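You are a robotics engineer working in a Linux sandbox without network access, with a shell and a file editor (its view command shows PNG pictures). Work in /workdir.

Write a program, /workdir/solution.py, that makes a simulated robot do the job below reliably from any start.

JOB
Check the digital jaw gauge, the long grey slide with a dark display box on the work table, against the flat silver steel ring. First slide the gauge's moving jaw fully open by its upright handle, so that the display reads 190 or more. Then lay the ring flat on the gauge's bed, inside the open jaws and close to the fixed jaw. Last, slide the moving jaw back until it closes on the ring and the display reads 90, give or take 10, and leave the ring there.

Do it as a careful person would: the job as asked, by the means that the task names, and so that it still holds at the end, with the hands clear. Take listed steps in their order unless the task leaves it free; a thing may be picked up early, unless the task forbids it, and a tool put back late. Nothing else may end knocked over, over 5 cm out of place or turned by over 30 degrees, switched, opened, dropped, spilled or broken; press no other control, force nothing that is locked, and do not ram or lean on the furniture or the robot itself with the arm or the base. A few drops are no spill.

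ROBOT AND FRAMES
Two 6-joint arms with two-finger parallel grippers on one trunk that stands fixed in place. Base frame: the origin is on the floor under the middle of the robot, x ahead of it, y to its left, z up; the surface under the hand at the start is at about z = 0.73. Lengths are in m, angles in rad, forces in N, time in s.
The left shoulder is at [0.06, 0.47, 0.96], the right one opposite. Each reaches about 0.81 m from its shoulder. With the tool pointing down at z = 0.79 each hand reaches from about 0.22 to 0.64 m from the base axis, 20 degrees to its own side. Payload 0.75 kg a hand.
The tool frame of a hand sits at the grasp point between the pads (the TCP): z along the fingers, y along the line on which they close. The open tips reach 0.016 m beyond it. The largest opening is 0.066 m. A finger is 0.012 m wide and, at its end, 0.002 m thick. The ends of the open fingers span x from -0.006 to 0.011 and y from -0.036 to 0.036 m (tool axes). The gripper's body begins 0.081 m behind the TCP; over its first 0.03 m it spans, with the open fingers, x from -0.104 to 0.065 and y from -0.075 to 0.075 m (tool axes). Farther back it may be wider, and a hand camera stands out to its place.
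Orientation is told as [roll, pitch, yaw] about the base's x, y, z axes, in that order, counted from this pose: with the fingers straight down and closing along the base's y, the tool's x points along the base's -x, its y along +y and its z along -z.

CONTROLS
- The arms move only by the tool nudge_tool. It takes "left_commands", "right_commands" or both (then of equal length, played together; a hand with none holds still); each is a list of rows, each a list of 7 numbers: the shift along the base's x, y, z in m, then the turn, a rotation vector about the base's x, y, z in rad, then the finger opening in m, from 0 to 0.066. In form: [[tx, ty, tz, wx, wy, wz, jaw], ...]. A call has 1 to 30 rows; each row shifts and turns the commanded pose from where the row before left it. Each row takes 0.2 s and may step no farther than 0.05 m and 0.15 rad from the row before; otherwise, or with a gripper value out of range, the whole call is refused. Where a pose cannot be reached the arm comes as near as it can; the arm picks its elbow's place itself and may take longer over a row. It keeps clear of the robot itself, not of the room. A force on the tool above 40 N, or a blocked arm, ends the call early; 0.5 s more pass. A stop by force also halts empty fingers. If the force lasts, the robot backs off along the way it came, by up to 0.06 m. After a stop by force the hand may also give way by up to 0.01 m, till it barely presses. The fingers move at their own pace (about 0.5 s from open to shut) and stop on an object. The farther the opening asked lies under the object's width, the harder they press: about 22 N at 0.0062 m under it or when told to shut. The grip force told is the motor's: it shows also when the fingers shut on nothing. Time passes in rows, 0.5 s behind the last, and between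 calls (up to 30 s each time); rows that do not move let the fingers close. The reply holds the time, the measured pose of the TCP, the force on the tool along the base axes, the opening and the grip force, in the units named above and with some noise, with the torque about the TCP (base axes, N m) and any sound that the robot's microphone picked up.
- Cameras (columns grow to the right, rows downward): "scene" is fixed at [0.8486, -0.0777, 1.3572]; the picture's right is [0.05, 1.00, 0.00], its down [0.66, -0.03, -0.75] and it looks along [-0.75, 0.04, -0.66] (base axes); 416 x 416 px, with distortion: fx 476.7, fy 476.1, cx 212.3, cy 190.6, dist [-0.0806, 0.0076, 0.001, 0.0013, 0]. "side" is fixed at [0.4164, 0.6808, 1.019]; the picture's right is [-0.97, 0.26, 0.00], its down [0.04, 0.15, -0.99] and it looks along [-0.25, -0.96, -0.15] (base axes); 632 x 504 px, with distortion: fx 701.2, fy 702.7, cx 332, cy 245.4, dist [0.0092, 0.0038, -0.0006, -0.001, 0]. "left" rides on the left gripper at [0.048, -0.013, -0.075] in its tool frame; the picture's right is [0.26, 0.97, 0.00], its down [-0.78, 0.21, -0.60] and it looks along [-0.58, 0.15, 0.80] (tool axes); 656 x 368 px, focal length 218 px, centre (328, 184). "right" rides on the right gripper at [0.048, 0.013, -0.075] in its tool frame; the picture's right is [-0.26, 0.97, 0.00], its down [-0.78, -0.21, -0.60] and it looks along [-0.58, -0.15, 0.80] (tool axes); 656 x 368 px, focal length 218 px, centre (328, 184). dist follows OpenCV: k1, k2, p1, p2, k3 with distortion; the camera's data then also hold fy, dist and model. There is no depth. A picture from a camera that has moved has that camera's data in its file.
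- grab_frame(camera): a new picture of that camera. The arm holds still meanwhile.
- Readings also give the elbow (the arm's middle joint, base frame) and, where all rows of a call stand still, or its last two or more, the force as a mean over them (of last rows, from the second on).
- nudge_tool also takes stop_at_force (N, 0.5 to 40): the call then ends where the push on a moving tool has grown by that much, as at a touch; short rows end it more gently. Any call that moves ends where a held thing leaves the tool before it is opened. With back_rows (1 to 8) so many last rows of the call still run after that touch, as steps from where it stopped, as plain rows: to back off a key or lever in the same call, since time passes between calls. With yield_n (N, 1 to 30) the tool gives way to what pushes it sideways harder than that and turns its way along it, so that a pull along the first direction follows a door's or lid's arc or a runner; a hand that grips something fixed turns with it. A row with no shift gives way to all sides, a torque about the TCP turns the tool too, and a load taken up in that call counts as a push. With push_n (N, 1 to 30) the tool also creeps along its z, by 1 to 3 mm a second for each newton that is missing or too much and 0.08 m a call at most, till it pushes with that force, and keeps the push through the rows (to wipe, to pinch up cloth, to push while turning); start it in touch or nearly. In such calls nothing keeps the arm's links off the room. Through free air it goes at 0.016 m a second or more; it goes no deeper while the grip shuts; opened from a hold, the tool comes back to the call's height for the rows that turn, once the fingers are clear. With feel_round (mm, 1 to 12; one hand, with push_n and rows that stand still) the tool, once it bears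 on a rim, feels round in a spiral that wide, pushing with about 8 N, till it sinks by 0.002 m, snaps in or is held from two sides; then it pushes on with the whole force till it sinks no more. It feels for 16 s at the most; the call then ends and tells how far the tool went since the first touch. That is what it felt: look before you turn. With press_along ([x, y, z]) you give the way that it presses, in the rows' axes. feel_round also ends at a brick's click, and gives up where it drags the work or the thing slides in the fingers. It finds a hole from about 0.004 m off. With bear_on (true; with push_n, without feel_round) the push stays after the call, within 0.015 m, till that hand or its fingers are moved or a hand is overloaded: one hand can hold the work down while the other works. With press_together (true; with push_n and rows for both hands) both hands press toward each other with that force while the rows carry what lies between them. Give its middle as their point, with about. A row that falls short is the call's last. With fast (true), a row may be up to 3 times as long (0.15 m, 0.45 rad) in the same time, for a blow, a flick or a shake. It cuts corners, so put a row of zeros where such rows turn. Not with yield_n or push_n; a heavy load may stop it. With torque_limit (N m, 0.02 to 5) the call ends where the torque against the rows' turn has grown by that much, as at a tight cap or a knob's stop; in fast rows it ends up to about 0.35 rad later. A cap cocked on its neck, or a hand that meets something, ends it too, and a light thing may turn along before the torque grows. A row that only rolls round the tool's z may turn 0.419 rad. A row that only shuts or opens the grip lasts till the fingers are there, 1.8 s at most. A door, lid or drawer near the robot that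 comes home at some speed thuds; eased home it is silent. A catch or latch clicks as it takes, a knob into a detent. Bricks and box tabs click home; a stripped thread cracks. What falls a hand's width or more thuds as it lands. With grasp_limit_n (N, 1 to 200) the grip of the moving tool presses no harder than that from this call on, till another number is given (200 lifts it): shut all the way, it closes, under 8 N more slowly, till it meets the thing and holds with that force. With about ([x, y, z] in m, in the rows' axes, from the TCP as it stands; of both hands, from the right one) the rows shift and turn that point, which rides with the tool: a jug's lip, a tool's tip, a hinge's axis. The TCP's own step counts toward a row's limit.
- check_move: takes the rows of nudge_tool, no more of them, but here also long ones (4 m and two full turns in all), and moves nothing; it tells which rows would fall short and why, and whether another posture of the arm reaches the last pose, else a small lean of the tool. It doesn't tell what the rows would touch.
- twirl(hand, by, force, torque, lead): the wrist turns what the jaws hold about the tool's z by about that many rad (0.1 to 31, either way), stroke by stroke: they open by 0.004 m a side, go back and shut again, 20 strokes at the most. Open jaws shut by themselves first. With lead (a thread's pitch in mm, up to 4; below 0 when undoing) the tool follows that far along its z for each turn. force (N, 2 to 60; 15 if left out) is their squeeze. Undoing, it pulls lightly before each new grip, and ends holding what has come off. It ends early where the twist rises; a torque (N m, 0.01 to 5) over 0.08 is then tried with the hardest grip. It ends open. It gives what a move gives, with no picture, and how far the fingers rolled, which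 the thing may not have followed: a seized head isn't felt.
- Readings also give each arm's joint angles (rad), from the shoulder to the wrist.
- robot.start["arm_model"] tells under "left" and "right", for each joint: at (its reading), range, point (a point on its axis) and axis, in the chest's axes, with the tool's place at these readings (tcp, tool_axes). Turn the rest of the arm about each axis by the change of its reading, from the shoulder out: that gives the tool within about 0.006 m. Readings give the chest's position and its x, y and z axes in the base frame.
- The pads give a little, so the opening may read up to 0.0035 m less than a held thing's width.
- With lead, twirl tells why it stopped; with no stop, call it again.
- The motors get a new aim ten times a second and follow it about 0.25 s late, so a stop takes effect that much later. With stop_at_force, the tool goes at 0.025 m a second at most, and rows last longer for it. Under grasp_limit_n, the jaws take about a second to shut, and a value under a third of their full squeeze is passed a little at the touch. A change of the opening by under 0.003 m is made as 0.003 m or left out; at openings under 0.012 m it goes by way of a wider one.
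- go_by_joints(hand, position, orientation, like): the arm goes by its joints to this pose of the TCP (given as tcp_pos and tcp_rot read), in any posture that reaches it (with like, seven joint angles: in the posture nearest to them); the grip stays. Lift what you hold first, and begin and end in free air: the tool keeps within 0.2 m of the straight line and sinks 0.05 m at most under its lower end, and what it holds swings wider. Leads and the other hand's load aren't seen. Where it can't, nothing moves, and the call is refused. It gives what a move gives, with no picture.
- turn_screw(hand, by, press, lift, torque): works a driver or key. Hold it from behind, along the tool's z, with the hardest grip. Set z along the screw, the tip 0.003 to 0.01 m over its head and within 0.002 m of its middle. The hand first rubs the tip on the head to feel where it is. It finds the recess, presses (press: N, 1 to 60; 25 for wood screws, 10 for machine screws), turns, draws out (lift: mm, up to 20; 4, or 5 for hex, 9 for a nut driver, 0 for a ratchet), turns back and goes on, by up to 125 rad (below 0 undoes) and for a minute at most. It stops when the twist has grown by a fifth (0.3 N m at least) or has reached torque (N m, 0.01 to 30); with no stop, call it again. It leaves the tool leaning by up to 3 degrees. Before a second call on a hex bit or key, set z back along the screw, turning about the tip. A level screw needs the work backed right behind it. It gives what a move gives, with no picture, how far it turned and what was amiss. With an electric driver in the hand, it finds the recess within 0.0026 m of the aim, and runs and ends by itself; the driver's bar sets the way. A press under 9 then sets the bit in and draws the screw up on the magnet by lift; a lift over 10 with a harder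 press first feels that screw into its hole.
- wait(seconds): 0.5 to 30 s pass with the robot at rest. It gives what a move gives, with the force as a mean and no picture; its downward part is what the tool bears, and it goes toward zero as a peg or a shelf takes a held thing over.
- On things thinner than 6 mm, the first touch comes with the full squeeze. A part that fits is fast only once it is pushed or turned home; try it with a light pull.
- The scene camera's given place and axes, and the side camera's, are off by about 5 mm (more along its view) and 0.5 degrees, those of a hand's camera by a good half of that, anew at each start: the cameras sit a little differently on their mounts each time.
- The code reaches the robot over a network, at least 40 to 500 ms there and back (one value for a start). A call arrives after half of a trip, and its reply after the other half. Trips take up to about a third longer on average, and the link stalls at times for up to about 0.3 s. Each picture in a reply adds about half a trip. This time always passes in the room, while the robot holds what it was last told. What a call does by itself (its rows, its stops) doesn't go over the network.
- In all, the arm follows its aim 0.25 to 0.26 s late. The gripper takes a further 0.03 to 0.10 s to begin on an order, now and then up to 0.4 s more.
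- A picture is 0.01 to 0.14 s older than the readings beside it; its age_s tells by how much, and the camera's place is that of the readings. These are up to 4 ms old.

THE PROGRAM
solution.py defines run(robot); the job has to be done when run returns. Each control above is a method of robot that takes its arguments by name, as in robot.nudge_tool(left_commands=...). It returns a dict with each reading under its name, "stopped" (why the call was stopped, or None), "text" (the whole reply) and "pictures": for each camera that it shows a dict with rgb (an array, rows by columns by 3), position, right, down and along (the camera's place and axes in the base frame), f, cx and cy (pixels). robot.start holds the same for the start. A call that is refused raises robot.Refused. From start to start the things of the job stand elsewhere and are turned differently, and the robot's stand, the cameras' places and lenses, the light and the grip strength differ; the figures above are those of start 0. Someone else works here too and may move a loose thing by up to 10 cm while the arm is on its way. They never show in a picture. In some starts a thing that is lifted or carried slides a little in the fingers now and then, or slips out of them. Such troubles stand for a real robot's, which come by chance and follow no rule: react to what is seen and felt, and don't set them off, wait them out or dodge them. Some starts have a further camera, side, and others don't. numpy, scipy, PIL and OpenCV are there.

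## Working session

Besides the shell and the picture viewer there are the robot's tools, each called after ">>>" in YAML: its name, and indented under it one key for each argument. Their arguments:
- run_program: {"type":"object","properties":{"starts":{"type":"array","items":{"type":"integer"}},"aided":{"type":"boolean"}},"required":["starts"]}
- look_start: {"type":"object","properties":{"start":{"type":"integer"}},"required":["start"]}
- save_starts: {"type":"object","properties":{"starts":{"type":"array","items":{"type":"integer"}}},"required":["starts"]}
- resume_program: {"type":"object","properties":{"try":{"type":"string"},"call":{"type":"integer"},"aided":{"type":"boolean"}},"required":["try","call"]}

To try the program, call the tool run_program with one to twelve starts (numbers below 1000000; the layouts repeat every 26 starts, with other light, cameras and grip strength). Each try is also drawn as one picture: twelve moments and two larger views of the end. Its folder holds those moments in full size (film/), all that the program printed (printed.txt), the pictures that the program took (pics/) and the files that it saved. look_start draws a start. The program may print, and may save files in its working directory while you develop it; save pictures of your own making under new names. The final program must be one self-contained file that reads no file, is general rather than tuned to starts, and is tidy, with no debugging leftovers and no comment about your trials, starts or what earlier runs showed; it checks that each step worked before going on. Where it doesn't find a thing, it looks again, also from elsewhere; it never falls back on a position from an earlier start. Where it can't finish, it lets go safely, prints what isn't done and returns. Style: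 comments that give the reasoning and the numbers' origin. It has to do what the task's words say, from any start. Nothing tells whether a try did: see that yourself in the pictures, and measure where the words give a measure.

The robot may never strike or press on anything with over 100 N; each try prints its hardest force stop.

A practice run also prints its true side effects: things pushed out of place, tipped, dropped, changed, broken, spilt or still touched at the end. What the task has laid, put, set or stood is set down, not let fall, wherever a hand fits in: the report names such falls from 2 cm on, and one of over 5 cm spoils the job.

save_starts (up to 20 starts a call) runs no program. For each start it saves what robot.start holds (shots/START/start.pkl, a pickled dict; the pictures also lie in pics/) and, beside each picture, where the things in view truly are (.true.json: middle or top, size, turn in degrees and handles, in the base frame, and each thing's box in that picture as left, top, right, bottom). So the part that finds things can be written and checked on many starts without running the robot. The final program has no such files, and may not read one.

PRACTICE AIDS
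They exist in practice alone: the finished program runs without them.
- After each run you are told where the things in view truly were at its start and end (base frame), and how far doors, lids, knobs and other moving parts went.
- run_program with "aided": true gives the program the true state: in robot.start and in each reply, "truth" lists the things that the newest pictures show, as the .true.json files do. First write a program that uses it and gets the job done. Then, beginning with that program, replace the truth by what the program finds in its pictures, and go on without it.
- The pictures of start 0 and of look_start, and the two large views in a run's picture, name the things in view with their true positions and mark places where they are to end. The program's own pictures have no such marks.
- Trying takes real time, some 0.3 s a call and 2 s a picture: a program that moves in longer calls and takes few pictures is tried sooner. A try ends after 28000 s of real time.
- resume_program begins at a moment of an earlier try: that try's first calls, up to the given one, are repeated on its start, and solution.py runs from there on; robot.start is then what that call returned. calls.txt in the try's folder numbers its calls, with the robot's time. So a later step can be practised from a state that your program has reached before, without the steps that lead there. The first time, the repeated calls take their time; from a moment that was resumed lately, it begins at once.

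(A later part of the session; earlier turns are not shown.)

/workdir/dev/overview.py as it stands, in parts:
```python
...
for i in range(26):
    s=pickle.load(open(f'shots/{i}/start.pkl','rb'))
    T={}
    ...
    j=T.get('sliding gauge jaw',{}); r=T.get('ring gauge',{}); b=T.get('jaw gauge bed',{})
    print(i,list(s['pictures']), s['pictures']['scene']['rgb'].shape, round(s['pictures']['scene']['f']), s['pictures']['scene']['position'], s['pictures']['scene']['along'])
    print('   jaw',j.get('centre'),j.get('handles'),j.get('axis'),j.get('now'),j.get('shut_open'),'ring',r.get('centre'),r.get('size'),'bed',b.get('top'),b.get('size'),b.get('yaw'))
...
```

View /workdir/dev/ov0.png

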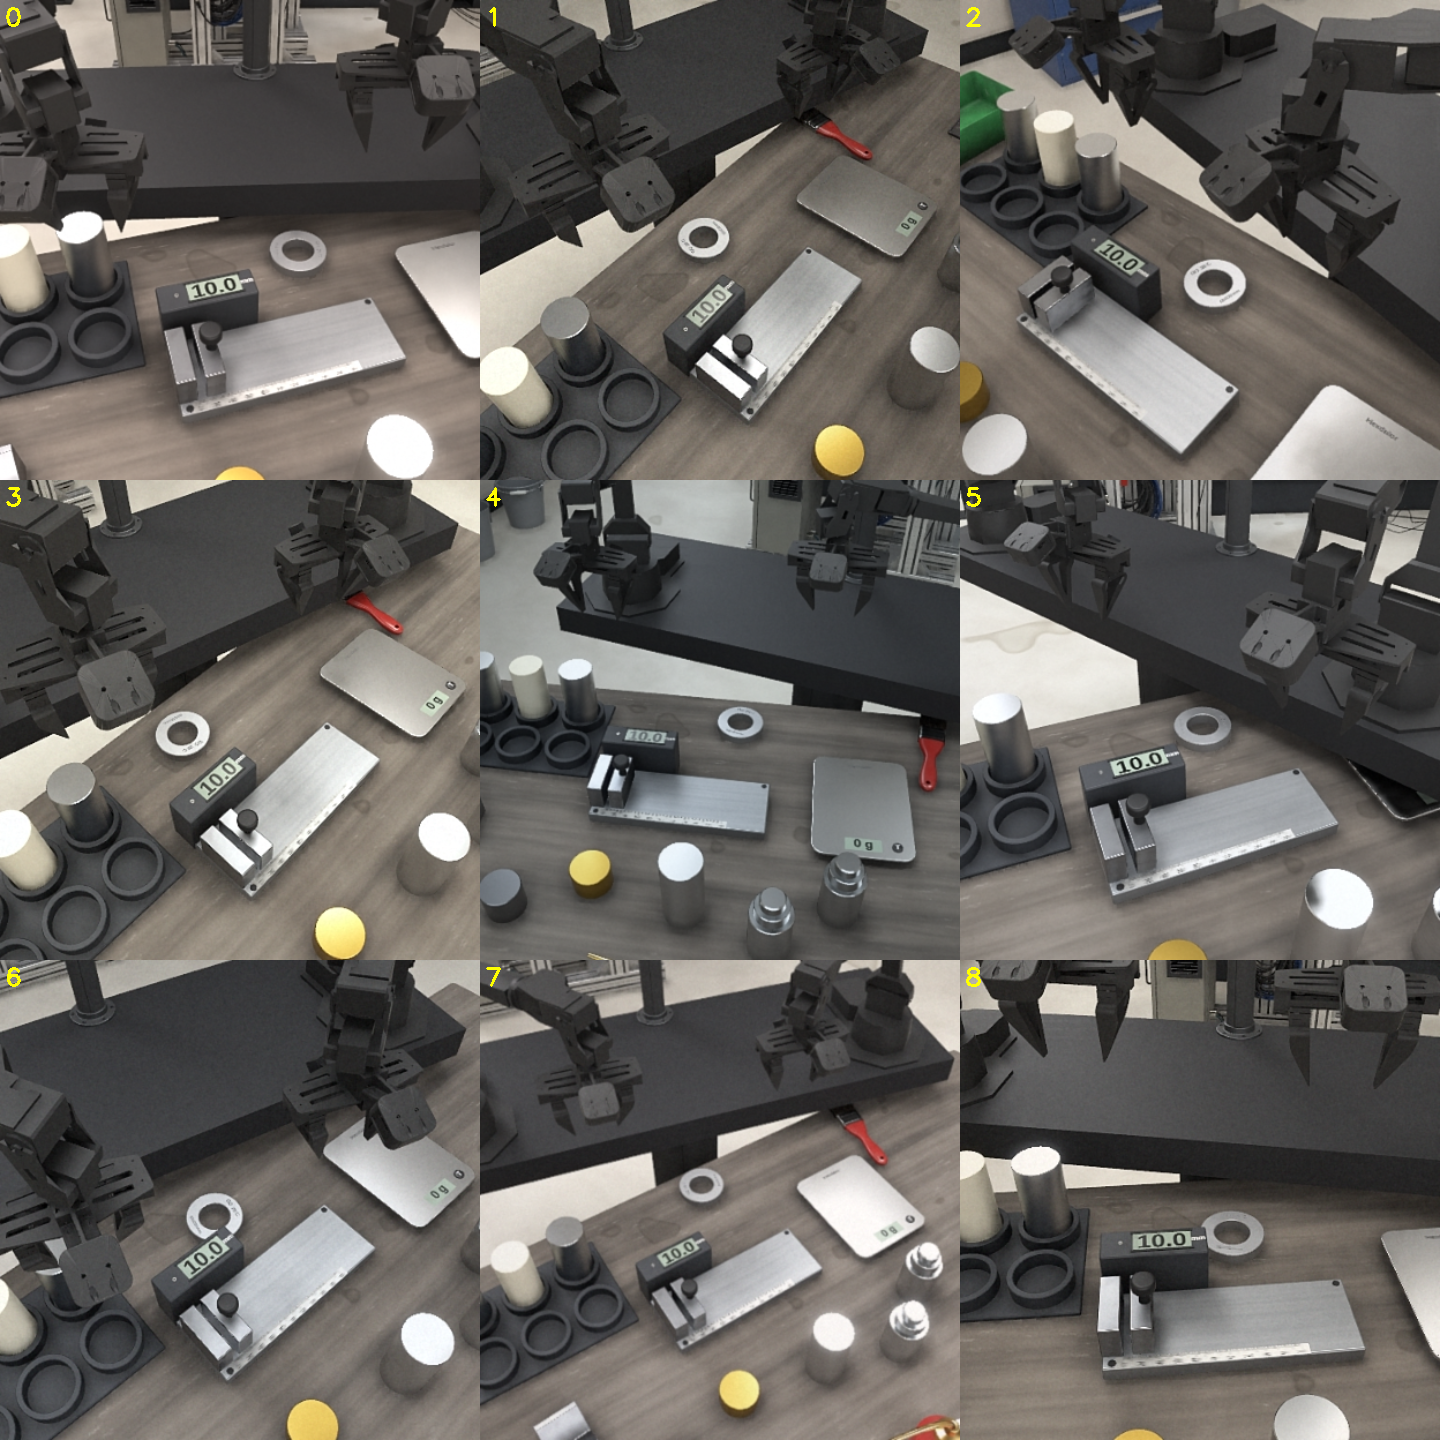

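View /workdir/dev/ov1.png

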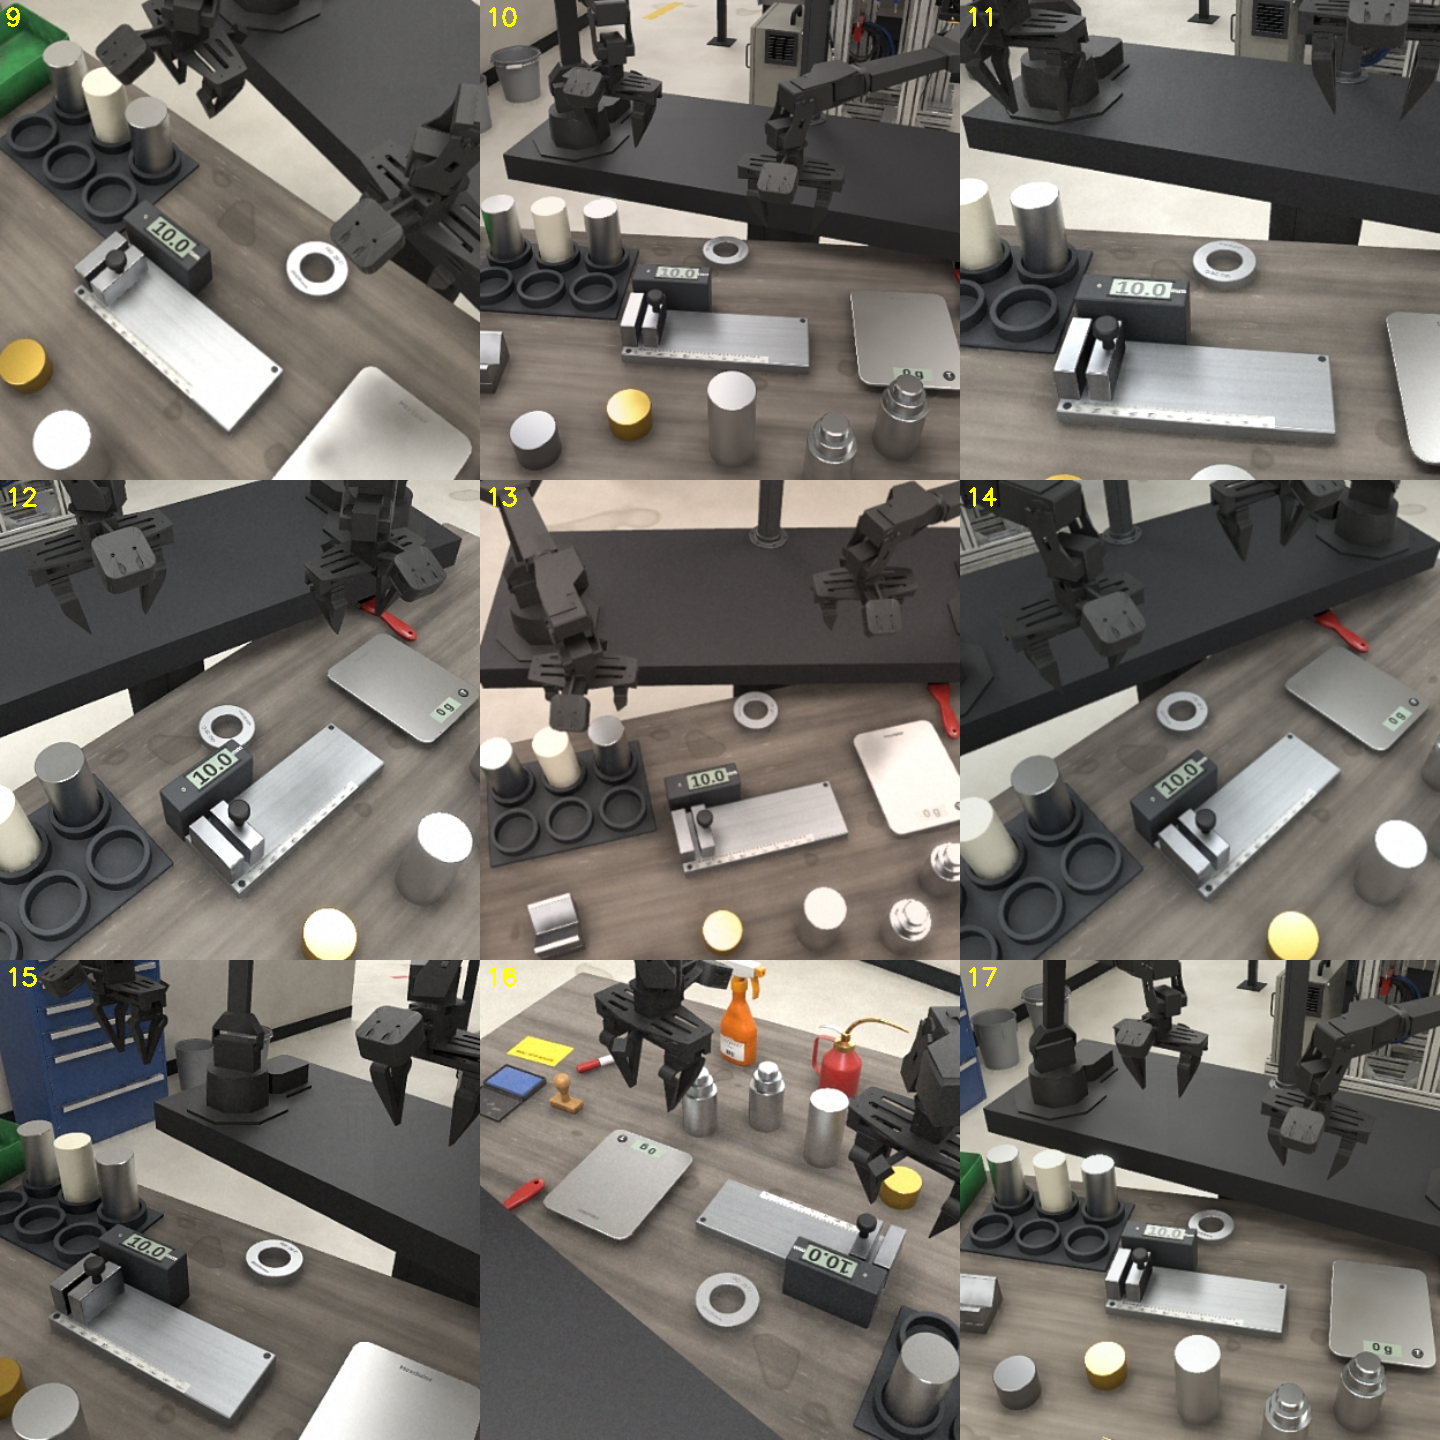

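View /workdir/dev/ov2.png

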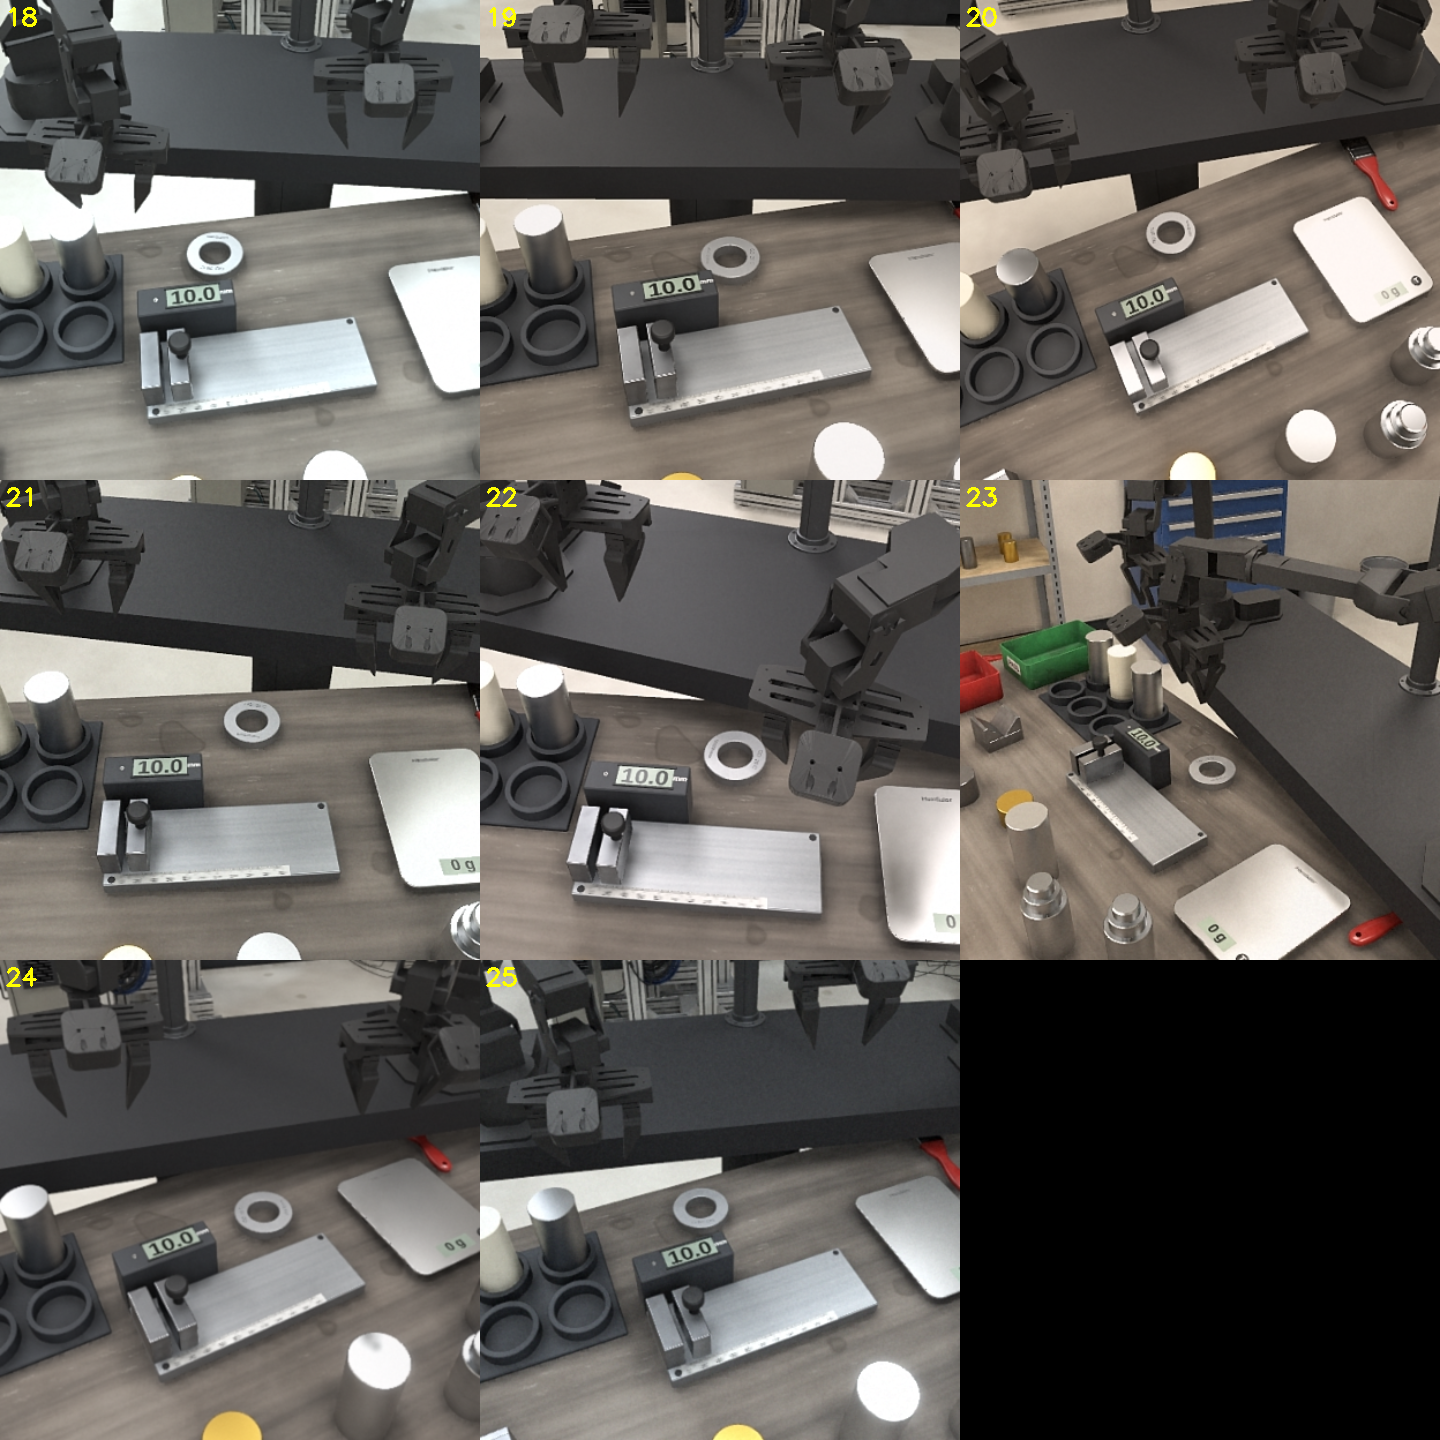

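```bash
cd /workdir; cat > dev/ov2.py <<'E'
import pickle, json, numpy as np, cv2, glob, os
rows=[]
for i in [0,1,2,3,5,6]:
    s=pickle.load(open(f'shots/{i}/start.pkl','rb'))
    im=s['pictures']['side']['rgb']; print(i,im.shape,s['pictures']['side']['position'],s['pictures']['side']['f'])
    c=np.zeros((504,632,3),np.uint8); c[:im.shape[0],:im.shape[1]]=im[:504,:632]
    cv2.putText(c,str(i),(5,25),0,0.8,(255,255,0),2)
    rows.append(c)
cv2.imwrite(f'dev/a.png',np.vstack([np.hstack(rows[a*2:a*2+2]) for a in range(3)])[...,::-1])
rows=[]
for i in [0,1,5,6]:
    s=pickle.load(open(f'shots/{i}/start.pkl','rb'))
    rows.append(np.hstack([s['pictures']['left']['rgb'],s['pictures']['right']['rgb']]))
cv2.imwrite(f'dev/b.png',np.vstack(rows)[...,::-1])
E
python3 dev/ov2.py
```

```text
0 (504, 632, 3) [0.4164 0.6808 1.019 ] 701.2
1 (504, 632, 3) [0.9725 0.2597 1.0872] 701.2
2 (504, 632, 3) [0.5935 0.9826 1.1624] 701.2
3 (504, 632, 3) [0.9561 0.2111 1.1275] 701.2
5 (504, 632, 3) [0.1514 0.9428 1.1452] 701.2
6 (504, 632, 3) [0.4414 0.6471 1.1826] 701.2
```

View /workdir/dev/a.png

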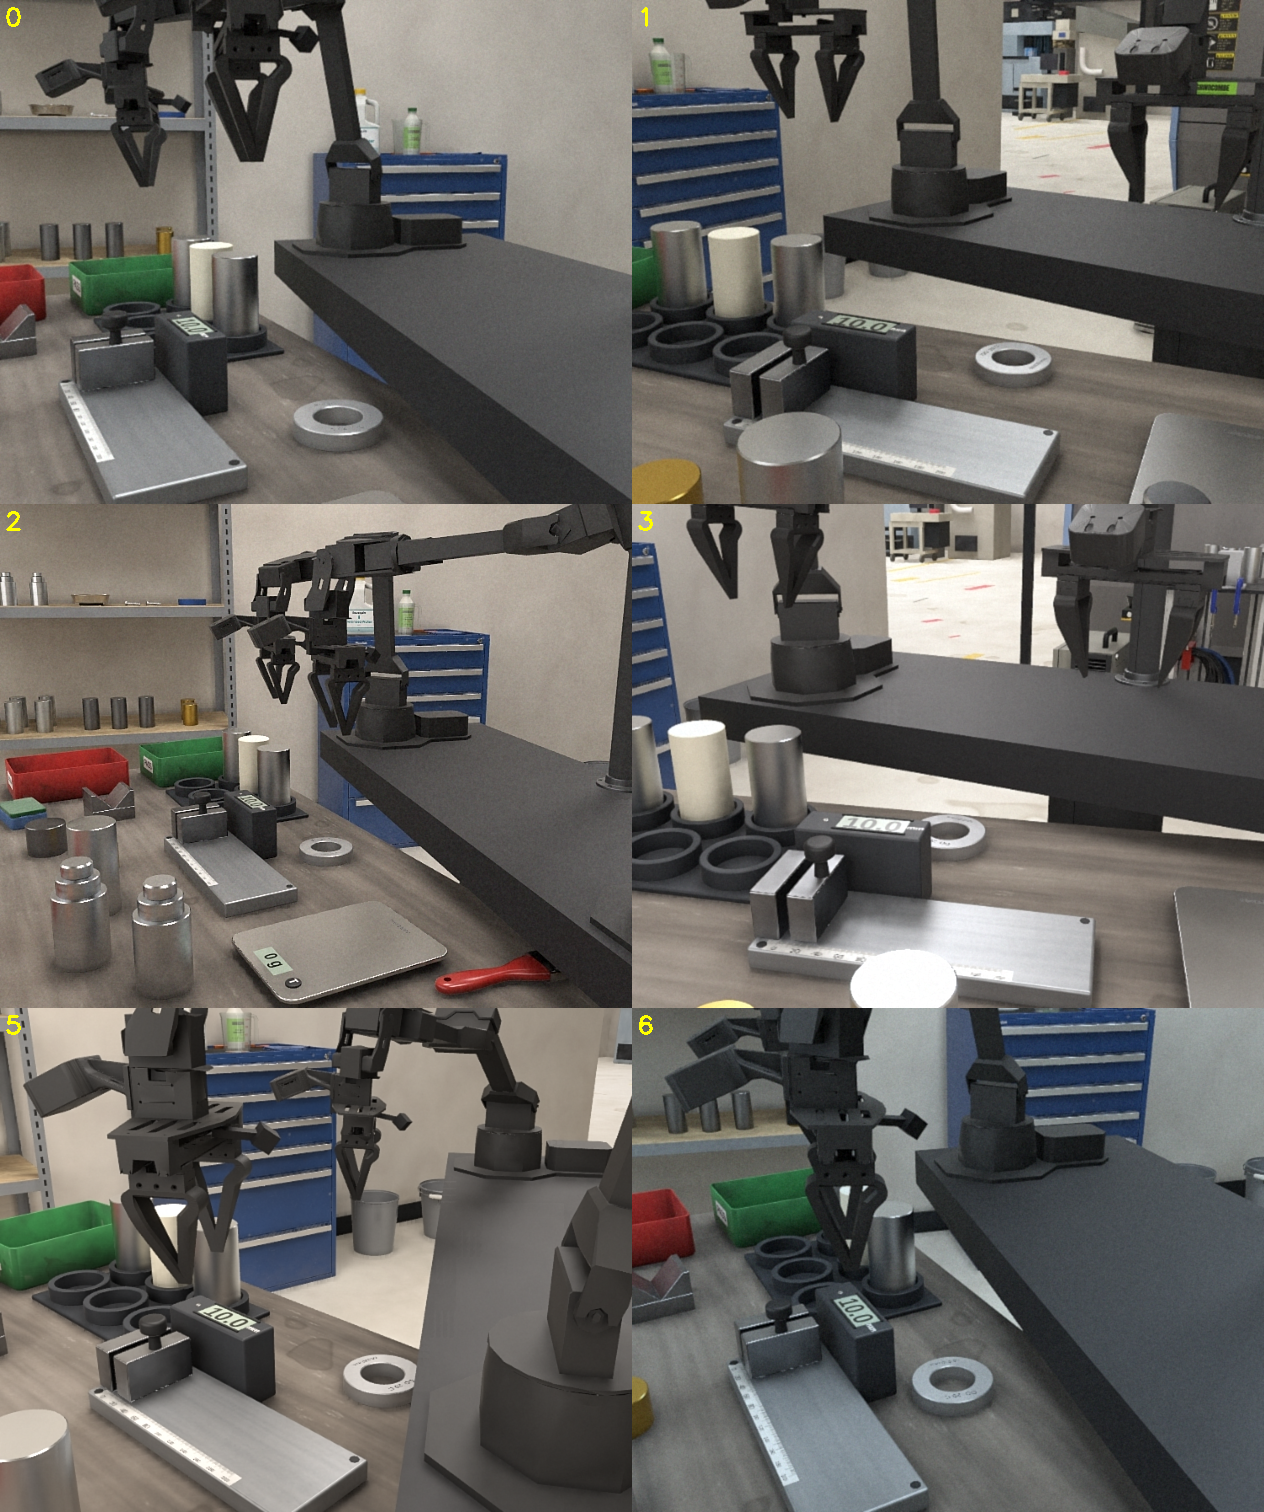

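View /workdir/dev/b.png

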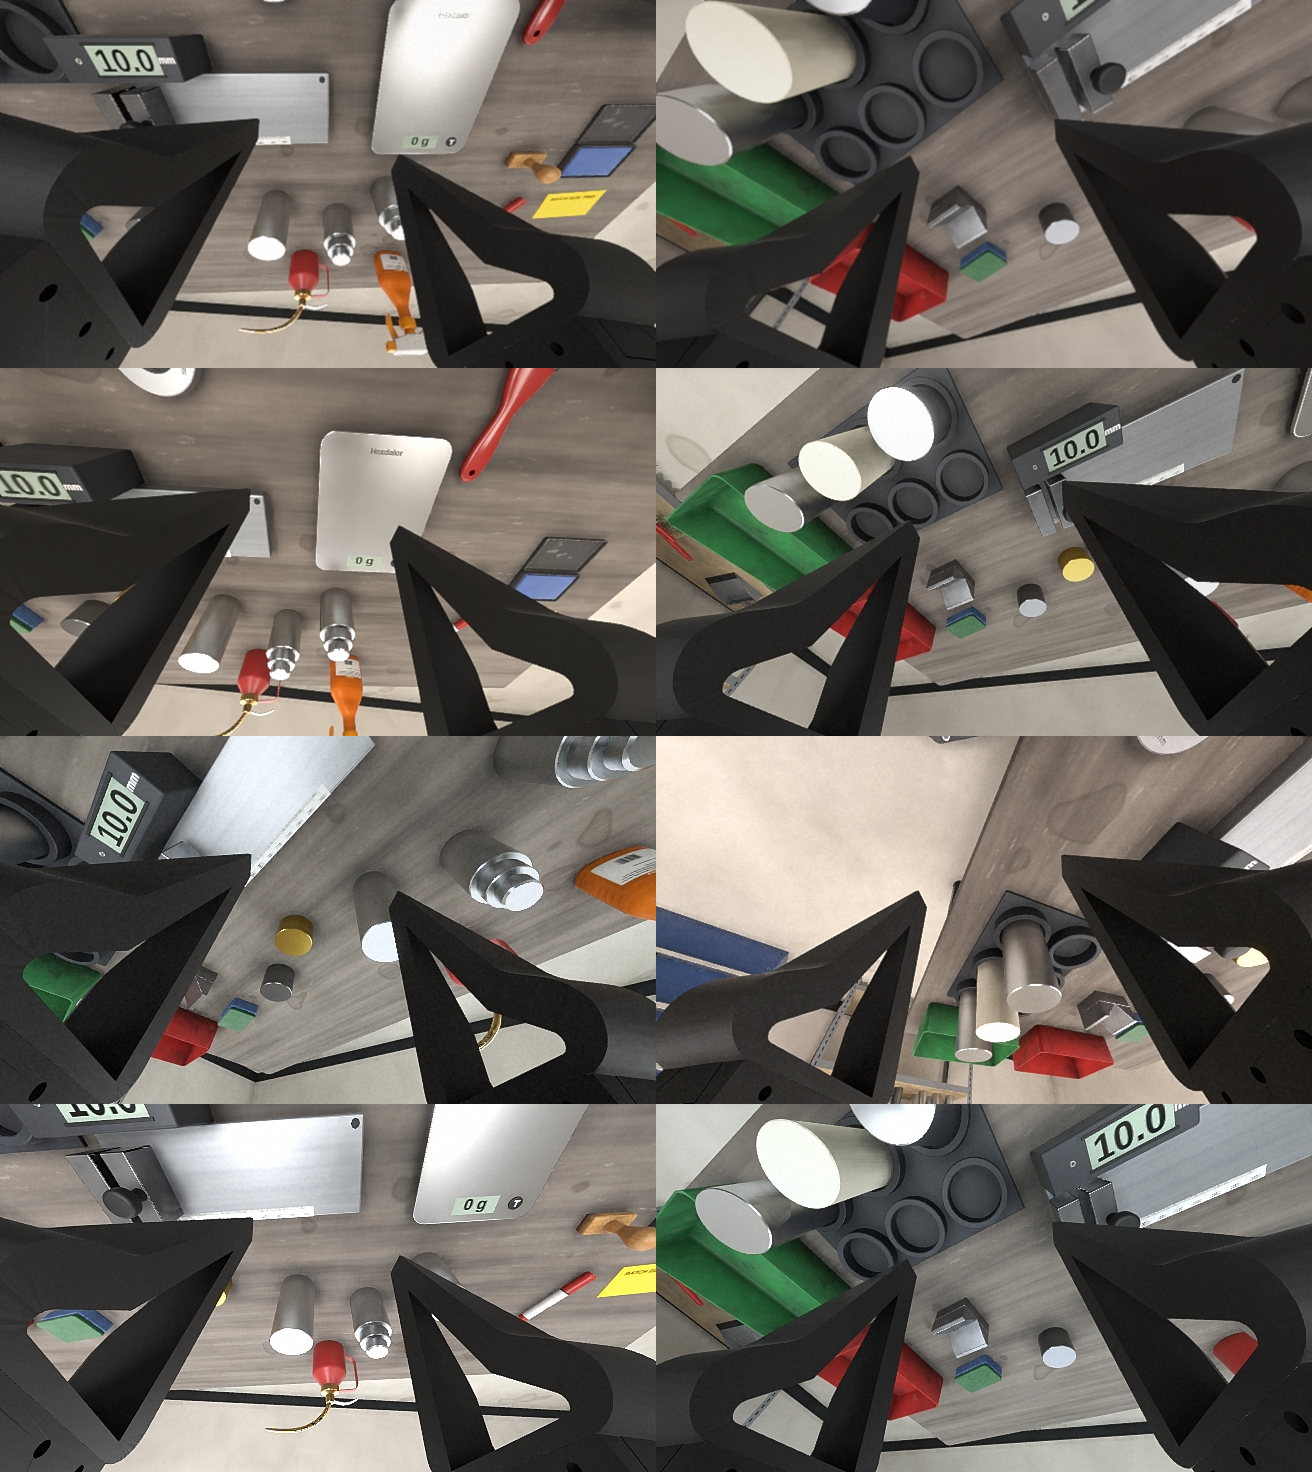

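```bash
cd /workdir; cat > dev/common.py <<'E'
import pickle, json, numpy as np, cv2, glob, os
def load(i):
    s=pickle.load(open(f'/workdir/shots/{i}/start.pkl','rb'))
    T={}
    for f in glob.glob(f'/workdir/shots/{i}/pics/*.true.json'):
        for t in json.load(open(f))['things']:
            T.setdefault(t['name'],t)
    return s,T
def gframe(T):
    b=T['jaw gauge bed']; a=np.radians(b['yaw'])
    R=np.array([[np.cos(a),-np.sin(a),0],[np.sin(a),np.cos(a),0],[0,0,1]])
    o=np.array(b['top'])-0.055*R[:,0]
    return o,R
def proj(p,P):
    P=np.atleast_2d(P)-p['position']
    x=P@p['right'];y=P@p['down'];z=P@p['along']
    x=x/z;y=y/z
    if 'dist' in p:
        k1,k2,p1,p2,k3=p['dist']; r=x*x+y*y; g=1+k1*r+k2*r*r+k3*r**3
        x,y=x*g+2*p1*x*y+p2*(r+2*x*x), y*g+p1*(r+2*y*y)+2*p2*x*y
    return np.c_[p['f']*x+p['cx'],p.get('fy',p['f'])*y+p['cy']]
def ray(p,uv):
    K=np.array([[p['f'],0,p['cx']],[0,p.get('fy',p['f']),p['cy']],[0,0,1]])
    n=cv2.undistortPoints(np.array(uv,float).reshape(-1,1,2),K,np.array(p.get('dist',[0]*5),float)).reshape(-1,2)
    return n[:,:1]*p['right']+n[:,1:]*p['down']+p['along']
def box(u0,u1,v0,v1,z0,z1):
    c=np.array([[u,v,z] for u in(u0,u1) for v in (v0,v1) for z in (z0,z1)])
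    return [(c[a],c[b]) for a in range(8) for b in range(a) if bin(a^b).count('1')==1]
E
cat > dev/t1.py <<'E'
import sys; sys.path.insert(0,'/workdir/dev')
from common import *
# rectified top views at given heights, averaged over starts
def rect(p,o,R,z,ur=(-0.07,0.33),vr=(-0.1,0.15),res=0.0005):
    u,v=np.meshgrid(np.arange(*ur,res),np.arange(vr[1],vr[0],-res))
    P=np.c_[u.ravel(),v.ravel(),np.full(u.size,z)]@R.T+o
    q=proj(p,P).reshape(u.shape+(2,)).astype(np.float32)
    return cv2.remap(p['rgb'],q[...,0],q[...,1],cv2.INTER_CUBIC)
out=[]
for z in (0,0.045,0.055,0.08):
    acc=[]
    for i in range(26):
        s,T=load(i);o,R=gframe(T)
        acc.append(rect(s['pictures']['scene'],o,R,z))
    m=np.median(acc,0).astype(np.uint8).copy()
    for u in np.arange(-0.05,0.33,0.05):
        x=int((u+0.07)/0.0005); cv2.line(m,(x,0),(x,10),(255,255,0)); cv2.putText(m,f'{u*1000:.0f}',(x,22),0,0.4,(255,255,0))
    for v in np.arange(-0.1,0.15,0.05):
        y=int((0.15-v)/0.0005); cv2.line(m,(0,y),(10,y),(255,255,0)); cv2.putText(m,f'{v*1000:.0f}',(12,y),0,0.4,(255,255,0))
    out.append(m)
cv2.imwrite('dev/a.png',np.vstack([np.hstack(out[:2]),np.hstack(out[2:])])[...,::-1])
# slab
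s,T=load(0)
for cam,uv in (('scene',[(100,164),(400,158),(100,189),(400,184)]),('side',[(275,241),(275,272),(632,485),(560,504)])):
    p=s['pictures'][cam]
    d=ray(p,uv)
    for x in (0.15,0.17,0.19,0.21):
        t=(x-p['position'][0])/d[:,0]
        print(cam,x,np.round(p['position'][2]+t*d[:,2],3),np.round(p['position'][1]+t*d[:,1],3))
E
python3 dev/t1.py
```

```text
scene 0.15 [0.817 0.809 0.756 0.742] [-0.249  0.318 -0.258  0.336]
scene 0.17 [0.832 0.825 0.773 0.76 ] [-0.244  0.307 -0.253  0.324]
scene 0.19 [0.848 0.84  0.79  0.778] [-0.239  0.295 -0.248  0.312]
scene 0.21 [0.863 0.856 0.808 0.795] [-0.234  0.284 -0.243  0.3  ]
side 0.15 [0.8   0.731 0.82  0.772] [-0.796 -0.801  0.357  0.288]
side 0.17 [0.816 0.753 0.835 0.79 ] [-0.685 -0.69   0.381  0.317]
side 0.19 [0.833 0.774 0.85  0.809] [-0.574 -0.578  0.406  0.347]
side 0.21 [0.849 0.796 0.865 0.827] [-0.464 -0.467  0.43   0.376]
```

View /workdir/dev/a.png

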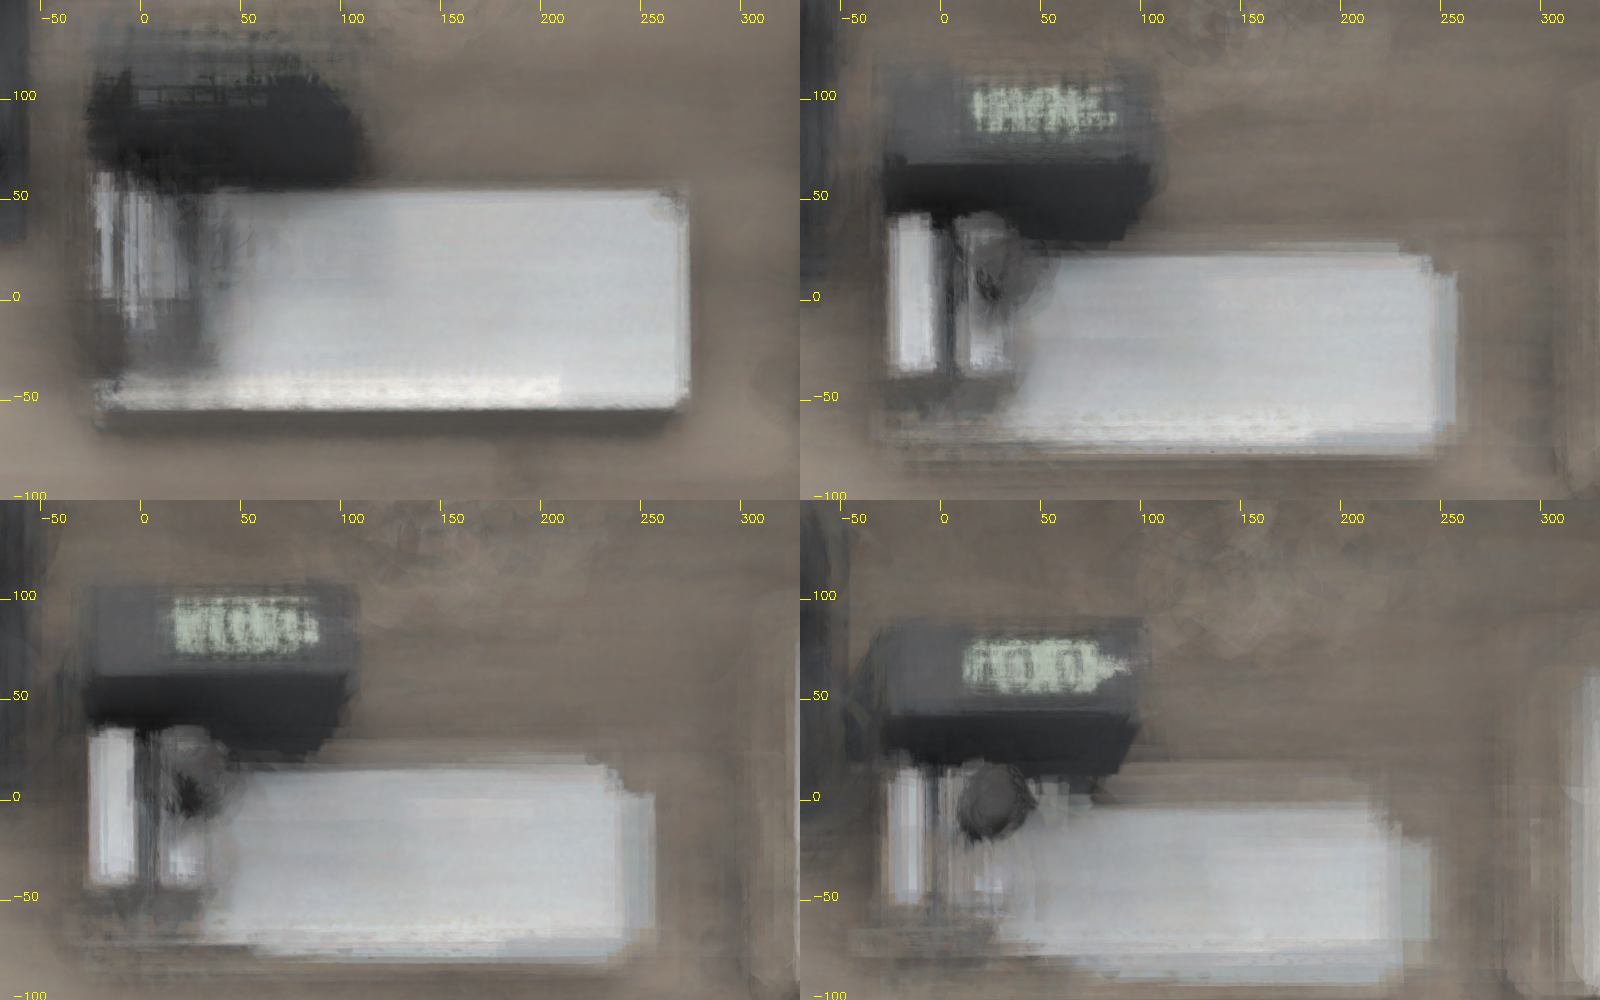

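```bash
cd /workdir; cat > dev/lib0.py <<'E'
import numpy as np, pickle, cv2
from scipy.spatial.transform import Rotation as Rot
R0=np.diag([-1.,1,-1])
def rpy(r): return Rot.from_euler('xyz',r).as_matrix()@R0
class Log:
    def __init__(s,robot):
        s.r=robot; s.L=[('start',{},robot.start)]; s.last=dict(robot.start); s.truth={}
        s.note(robot.start)
        s.cmd={h:s.pose(h) for h in('left','right')}
        s.jaw={h:s.last[h+'_width'] for h in('left','right')}
    def note(s,rep):
        for t in rep.get('truth',[]) or []:
            s.truth[t['name']]=t
    def call(s,name,**kw):
        rep=getattr(s.r,name)(**kw); s.L.append((name,kw,rep)); s.last.update(rep); s.note(rep); return rep
    def pose(s,h): return np.array(s.last[h+'_tcp_pos']),rpy(s.last[h+'_tcp_rot'])
    def save(s): pickle.dump(s.L,open('log.pkl','wb'))
    def show(s,h,tag=''):
        p,R=s.pose(h); c,C=s.cmd[h]
        print(tag,'t',s.last['time_s'],h,'p',p,'err',np.round((p-c)*1000,1),np.round(np.degrees(Rot.from_matrix(R@C.T).as_rotvec()),1),'F',s.last[h+'_wrist_force'],'T',s.last[h+'_ft_torque'],'w',s.last[h+'_width'],s.last[h+'_finger_force'],s.last['stopped'],list(s.last.get('pictures',{})))
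    def go(s,h,p,R,jaw=None,step=0.03,tag='',**kw):
        c,C=s.cmd[h]; p=np.array(p,float)
        if jaw is not None: s.jaw[h]=jaw
        d=p-c; w=Rot.from_matrix(R@C.T).as_rotvec()
        n=int(max(1,np.ceil(np.linalg.norm(d)/step),np.ceil(np.linalg.norm(w)/0.12)))
        rows=[[*map(float,d/n),*map(float,w/n),s.jaw[h]]]*n
        for k in range(0,n,30):
            rep=s.call('nudge_tool',**{h+'_commands':rows[k:k+30]},**kw)
        s.cmd[h]=(p,R); s.show(h,tag); return rep
def tool(yaw,tilt): return Rot.from_euler('z',yaw,degrees=True).as_matrix()@Rot.from_euler('y',-tilt,degrees=True).as_matrix()@R0
E
cat dev/lib0.py > solution.py; cat >> solution.py <<'E'
def run(robot):
    L=Log(robot)
    try: work(L)
    finally: L.save()
def work(L):
    print(type(L.r.start['truth']), [t['name'] for t in L.r.start['truth']])
    j=L.truth['sliding gauge jaw']; k=np.array(j['handles'][0]); u=-np.array(j['axis']); u/=np.linalg.norm(u)
    rep=L.go('left',[0.25,0.35,1.05],tool(0,0))
    print(rep['text']); print(rep.keys())
    h='right'
    R=tool(25,35)
    L.go(h,k+[0,0,0.15]-0.05*R[:,2],R)
    L.call('grab_frame',camera=h)
    L.go(h,k-0.10*R[:,2],R)
    rep=L.call('grab_frame',camera=h); print(rep['text'],rep.keys())
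    L.go(h,k-0.05*R[:,2],R)
    L.call('grab_frame',camera=h)
    L.go(h,k-0.05*R[:,2],R)
    print(L.call('check_move',right_commands=[[*map(float,0.05*R[:,2]),0,0,0,0.066],[*map(float,u*0.19),0,0,0,0.066],[*map(float,u*0.1),0,0,0,0.066]])['text'])
    L.go(h,k,R,step=0.015)
    L.call('grab_frame',camera=h)
    L.go(h,k,R,jaw=0.0)
    L.call('grab_frame',camera=h)
    for d in (0.02,0.05,0.1,0.15,0.18,0.19,0.20):
        L.go(h,k+u*d,R,step=0.01)
        L.call('grab_frame',camera='scene'); print(L.truth['sliding gauge jaw'])
    L.call('grab_frame',camera=h)
    L.go(h,k+u*0.19,R)
    L.go(h,k+u*0.19,R,jaw=0.066)
    L.call('grab_frame',camera=h)
    L.go(h,k+u*0.19-0.08*R[:,2],R,jaw=0.066)
    L.call('grab_frame',camera=h)
    L.call('grab_frame',camera='scene'); print(L.truth['sliding gauge jaw'])
E
```

```text
(no output)
```

>>> run_program:
  starts: [0]
  aided: true

```text
start 0: the program ran to its end; ended at 25 s after 34 calls; force stops 1, the hardest at 40 N; side effects: none; picture: runs/003_start0/film.png
truly, at the start (base frame, m): sliding gauge jaw middle [0.449, -0.098, 0.782], slid to 0.19 (shut 0.0, open 0.2); ring gauge middle [0.234, 0.041, 0.739], turned -1.0 degrees; jaw gauge bed top [0.441, -0.067, 0.752], turned 103.0 degrees; aluminium blank middle [0.294, -0.268, 0.801], turned 90.0 degrees; nylon blank middle [0.317, -0.363, 0.801], turned 90.0 degrees; blank tray middle [0.364, -0.352, 0.745], turned 103.0 degrees; aluminium blank middle [0.339, -0.459, 0.801], turned 90.0 degrees; steel v-block middle [0.607, -0.336, 0.758], turned 107.0 degrees; digital kitchen scale middle [0.325, 0.296, 0.739], turned 103.0 degrees; brass slug middle [0.616, -0.067, 0.75], turned 90.0 degrees; stepped pin middle [0.529, 0.303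, 0.792], turned 90.0 degrees; aluminium blank middle [0.611, 0.086, 0.793], turned 90.0 degrees; digital kitchen scale tare button middle [0.396, 0.369, 0.749], slid to -0.0 (shut 0.0, open 0.002); steel slug middle [0.702, -0.17, 0.755], turned 90.0 degrees; stepped pin middle [0.62, 0.222, 0.792], turned 90.0 degrees; chip brush middle [0.128, 0.394, 0.738], turned -177.0 degrees
truly, at the end (base frame, m): sliding gauge jaw middle [0.407, 0.08, 0.782], slid to 0.0074 (shut 0.0, open 0.2); ring gauge middle [0.234, 0.041, 0.739], turned -1.0 degrees; jaw gauge bed top [0.441, -0.067, 0.752], turned 103.0 degrees; aluminium blank middle [0.611, 0.086, 0.793], turned 90.0 degrees; digital kitchen scale middle [0.325, 0.296, 0.739], turned 103.0 degrees; stepped pin middle [0.529, 0.303, 0.792], turned 90.0 degrees; brass slug middle [0.616, -0.067, 0.75], turned 90.0 degrees; stepped pin middle [0.62, 0.222, 0.792], turned 90.0 degrees; digital kitchen scale tare button middle [0.396, 0.369, 0.749], slid to -0.0 (shut 0.0, open 0.002); aluminium blank middle [0.294, -0.268, 0.801], turned 90.0 degrees; chip brush middle [0.128, 0.394, 0.738], turned -177.0 degrees; rubber stamp middle [0.401, 0.54, 0.769], turned 103.0 degrees; steel slug middle [0.702, -0.17, 0.755], turned 90.0 degrees; nylon blank middle [0.317, -0.363, 0.801], turned 90.0 degrees; blank tray middle [0.364, -0.352, 0.745], turned 103.0 degrees
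truly, parts that move: sliding gauge jaw slides from 0 (shut) to 200 (open) mm: 190 at the start, -0 to 194.6 on the way, 7.4 at the end; digital kitchen scale tare button slides from 0 (shut) to 2 (open) mm: -0 at the start, -0 to -0 on the way, -0 at the end
9, 0.827]], 'moves': 'slides', 'axis': [0.23, -0.97, 0.0], 'now': 0.144, 'shut_open': [0.0, 0.2]}
 t 16.0 right p [4.209e-01 5.000e-04 8.299e-01] err [-4.  -2.8  2.9] [0.3 0.3 0.1] F [-12.3, -17.4, 5.8] T [0.21, -0.15, 0.1] w 0.0274 21.4 None []
{'name': 'sliding gauge jaw', 'centre': [0.427, -0.005, 0.782], 'handles': [[0.426, -0.001, 0.827]], 'moves': 'slides', 'axis': [0.23, -0.97, 0.0], 'now': 0.0941, 'shut_open': [0.0, 0.2]}
 t 17.7 right p [0.4093 0.0503 0.8301] err [-4.1 -1.7  3.1] [ 0.4  0.3 -0. ] F [-13.2, -21.5, 5.5] T [0.18, -0.14, -0.02] w 0.0274 21.6 None []
{'name': 'sliding gauge jaw', 'centre': [0.415, 0.045, 0.782], 'handles': [[0.414, 0.049, 0.827]], 'moves': 'slides', 'axis': [0.23, -0.97, 0.0], 'now': 0.0425, 'shut_open': [0.0, 0.2]}
 t 19.3 right p [0.4024 0.0818 0.8301] err [-4.1  0.7  3.1] [0.7 0.3 0.3] F [-13.6, -22.5, 6.6] T [0.24, -0.13, 0.04] w 0.0274 21.8 None []
{'name': 'sliding gauge jaw', 'centre': [0.407, 0.077, 0.782], 'handles': [[0.406, 0.081, 0.827]], 'moves': 'slides', 'axis': [0.23, -0.97, 0.0], 'now': 0.0097, 'shut_open': [0.0, 0.2]}
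 t 20.5 right p [0.4003 0.091  0.8298] err [-3.9  0.1  2.8] [0.6 0.3 0.2] F [-14.1, -25.1, 5.0] T [0.52, -0.12, 0.24] w 0.0274 22.0 None []
{'name': 'sliding gauge jaw', 'centre': [0.405, 0.087, 0.782], 'handles': [[0.404, 0.091, 0.827]], 'moves': 'slides', 'axis': [0.23, -0.97, 0.0], 'now': -0.0, 'shut_open': [0.0, 0.2]}
 t 21.6 right p [0.4007 0.0917 0.8295] err [-1.2 -8.9  2.5] [-0.6  0.3 -0.7] F [6.2, 17.0, 6.1] T [-0.43, 0.23, -0.3] w 0.0274 22.1 stopped in row 1 (right hand): the force on the tool passed its limit at 40 N (the readings are from after the stop); the commanded pose is now the measured one []
{'name': 'sliding gauge jaw', 'centre': [0.405, 0.087, 0.782], 'handles': [[0.404, 0.091, 0.827]], 'moves': 'slides', 'axis': [0.23, -0.97, 0.0], 'now': -0.0, 'shut_open': [0.0, 0.2]}
 t 22.7 right p [0.4022 0.0846 0.8293] err [-2.  -6.3  2.3] [-0.   0.3 -0. ] F [10.5, 24.7, 0.1] T [-0.23, 0.19, -0.22] w 0.0274 21.2 None []
 t 23.7 right p [0.4024 0.0828 0.8275] err [-1.8 -8.1  0.5] [-0.2  0.6 -0.1] F [4.5, 13.6, -1.7] T [-0.1, -0.06, -0.02] w 0.066 0.1 None []
 t 25.1 right p [0.3614 0.0633 0.8838] err [-1.2 -8.2 -8.7] [-0.9  0.8 -0.2] F [10.3, 20.3, -4.5] T [0.34, 0.05, 0.14] w 0.066 0.1 None []
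{'name': 'sliding gauge jaw', 'centre': [0.407, 0.08, 0.782], 'handles': [[0.406, 0.084, 0.827]], 'moves': 'slides', 'axis': [0.23, -0.97, 0.0], 'now': 0.0074, 'shut_open': [0.0, 0.2]}
```

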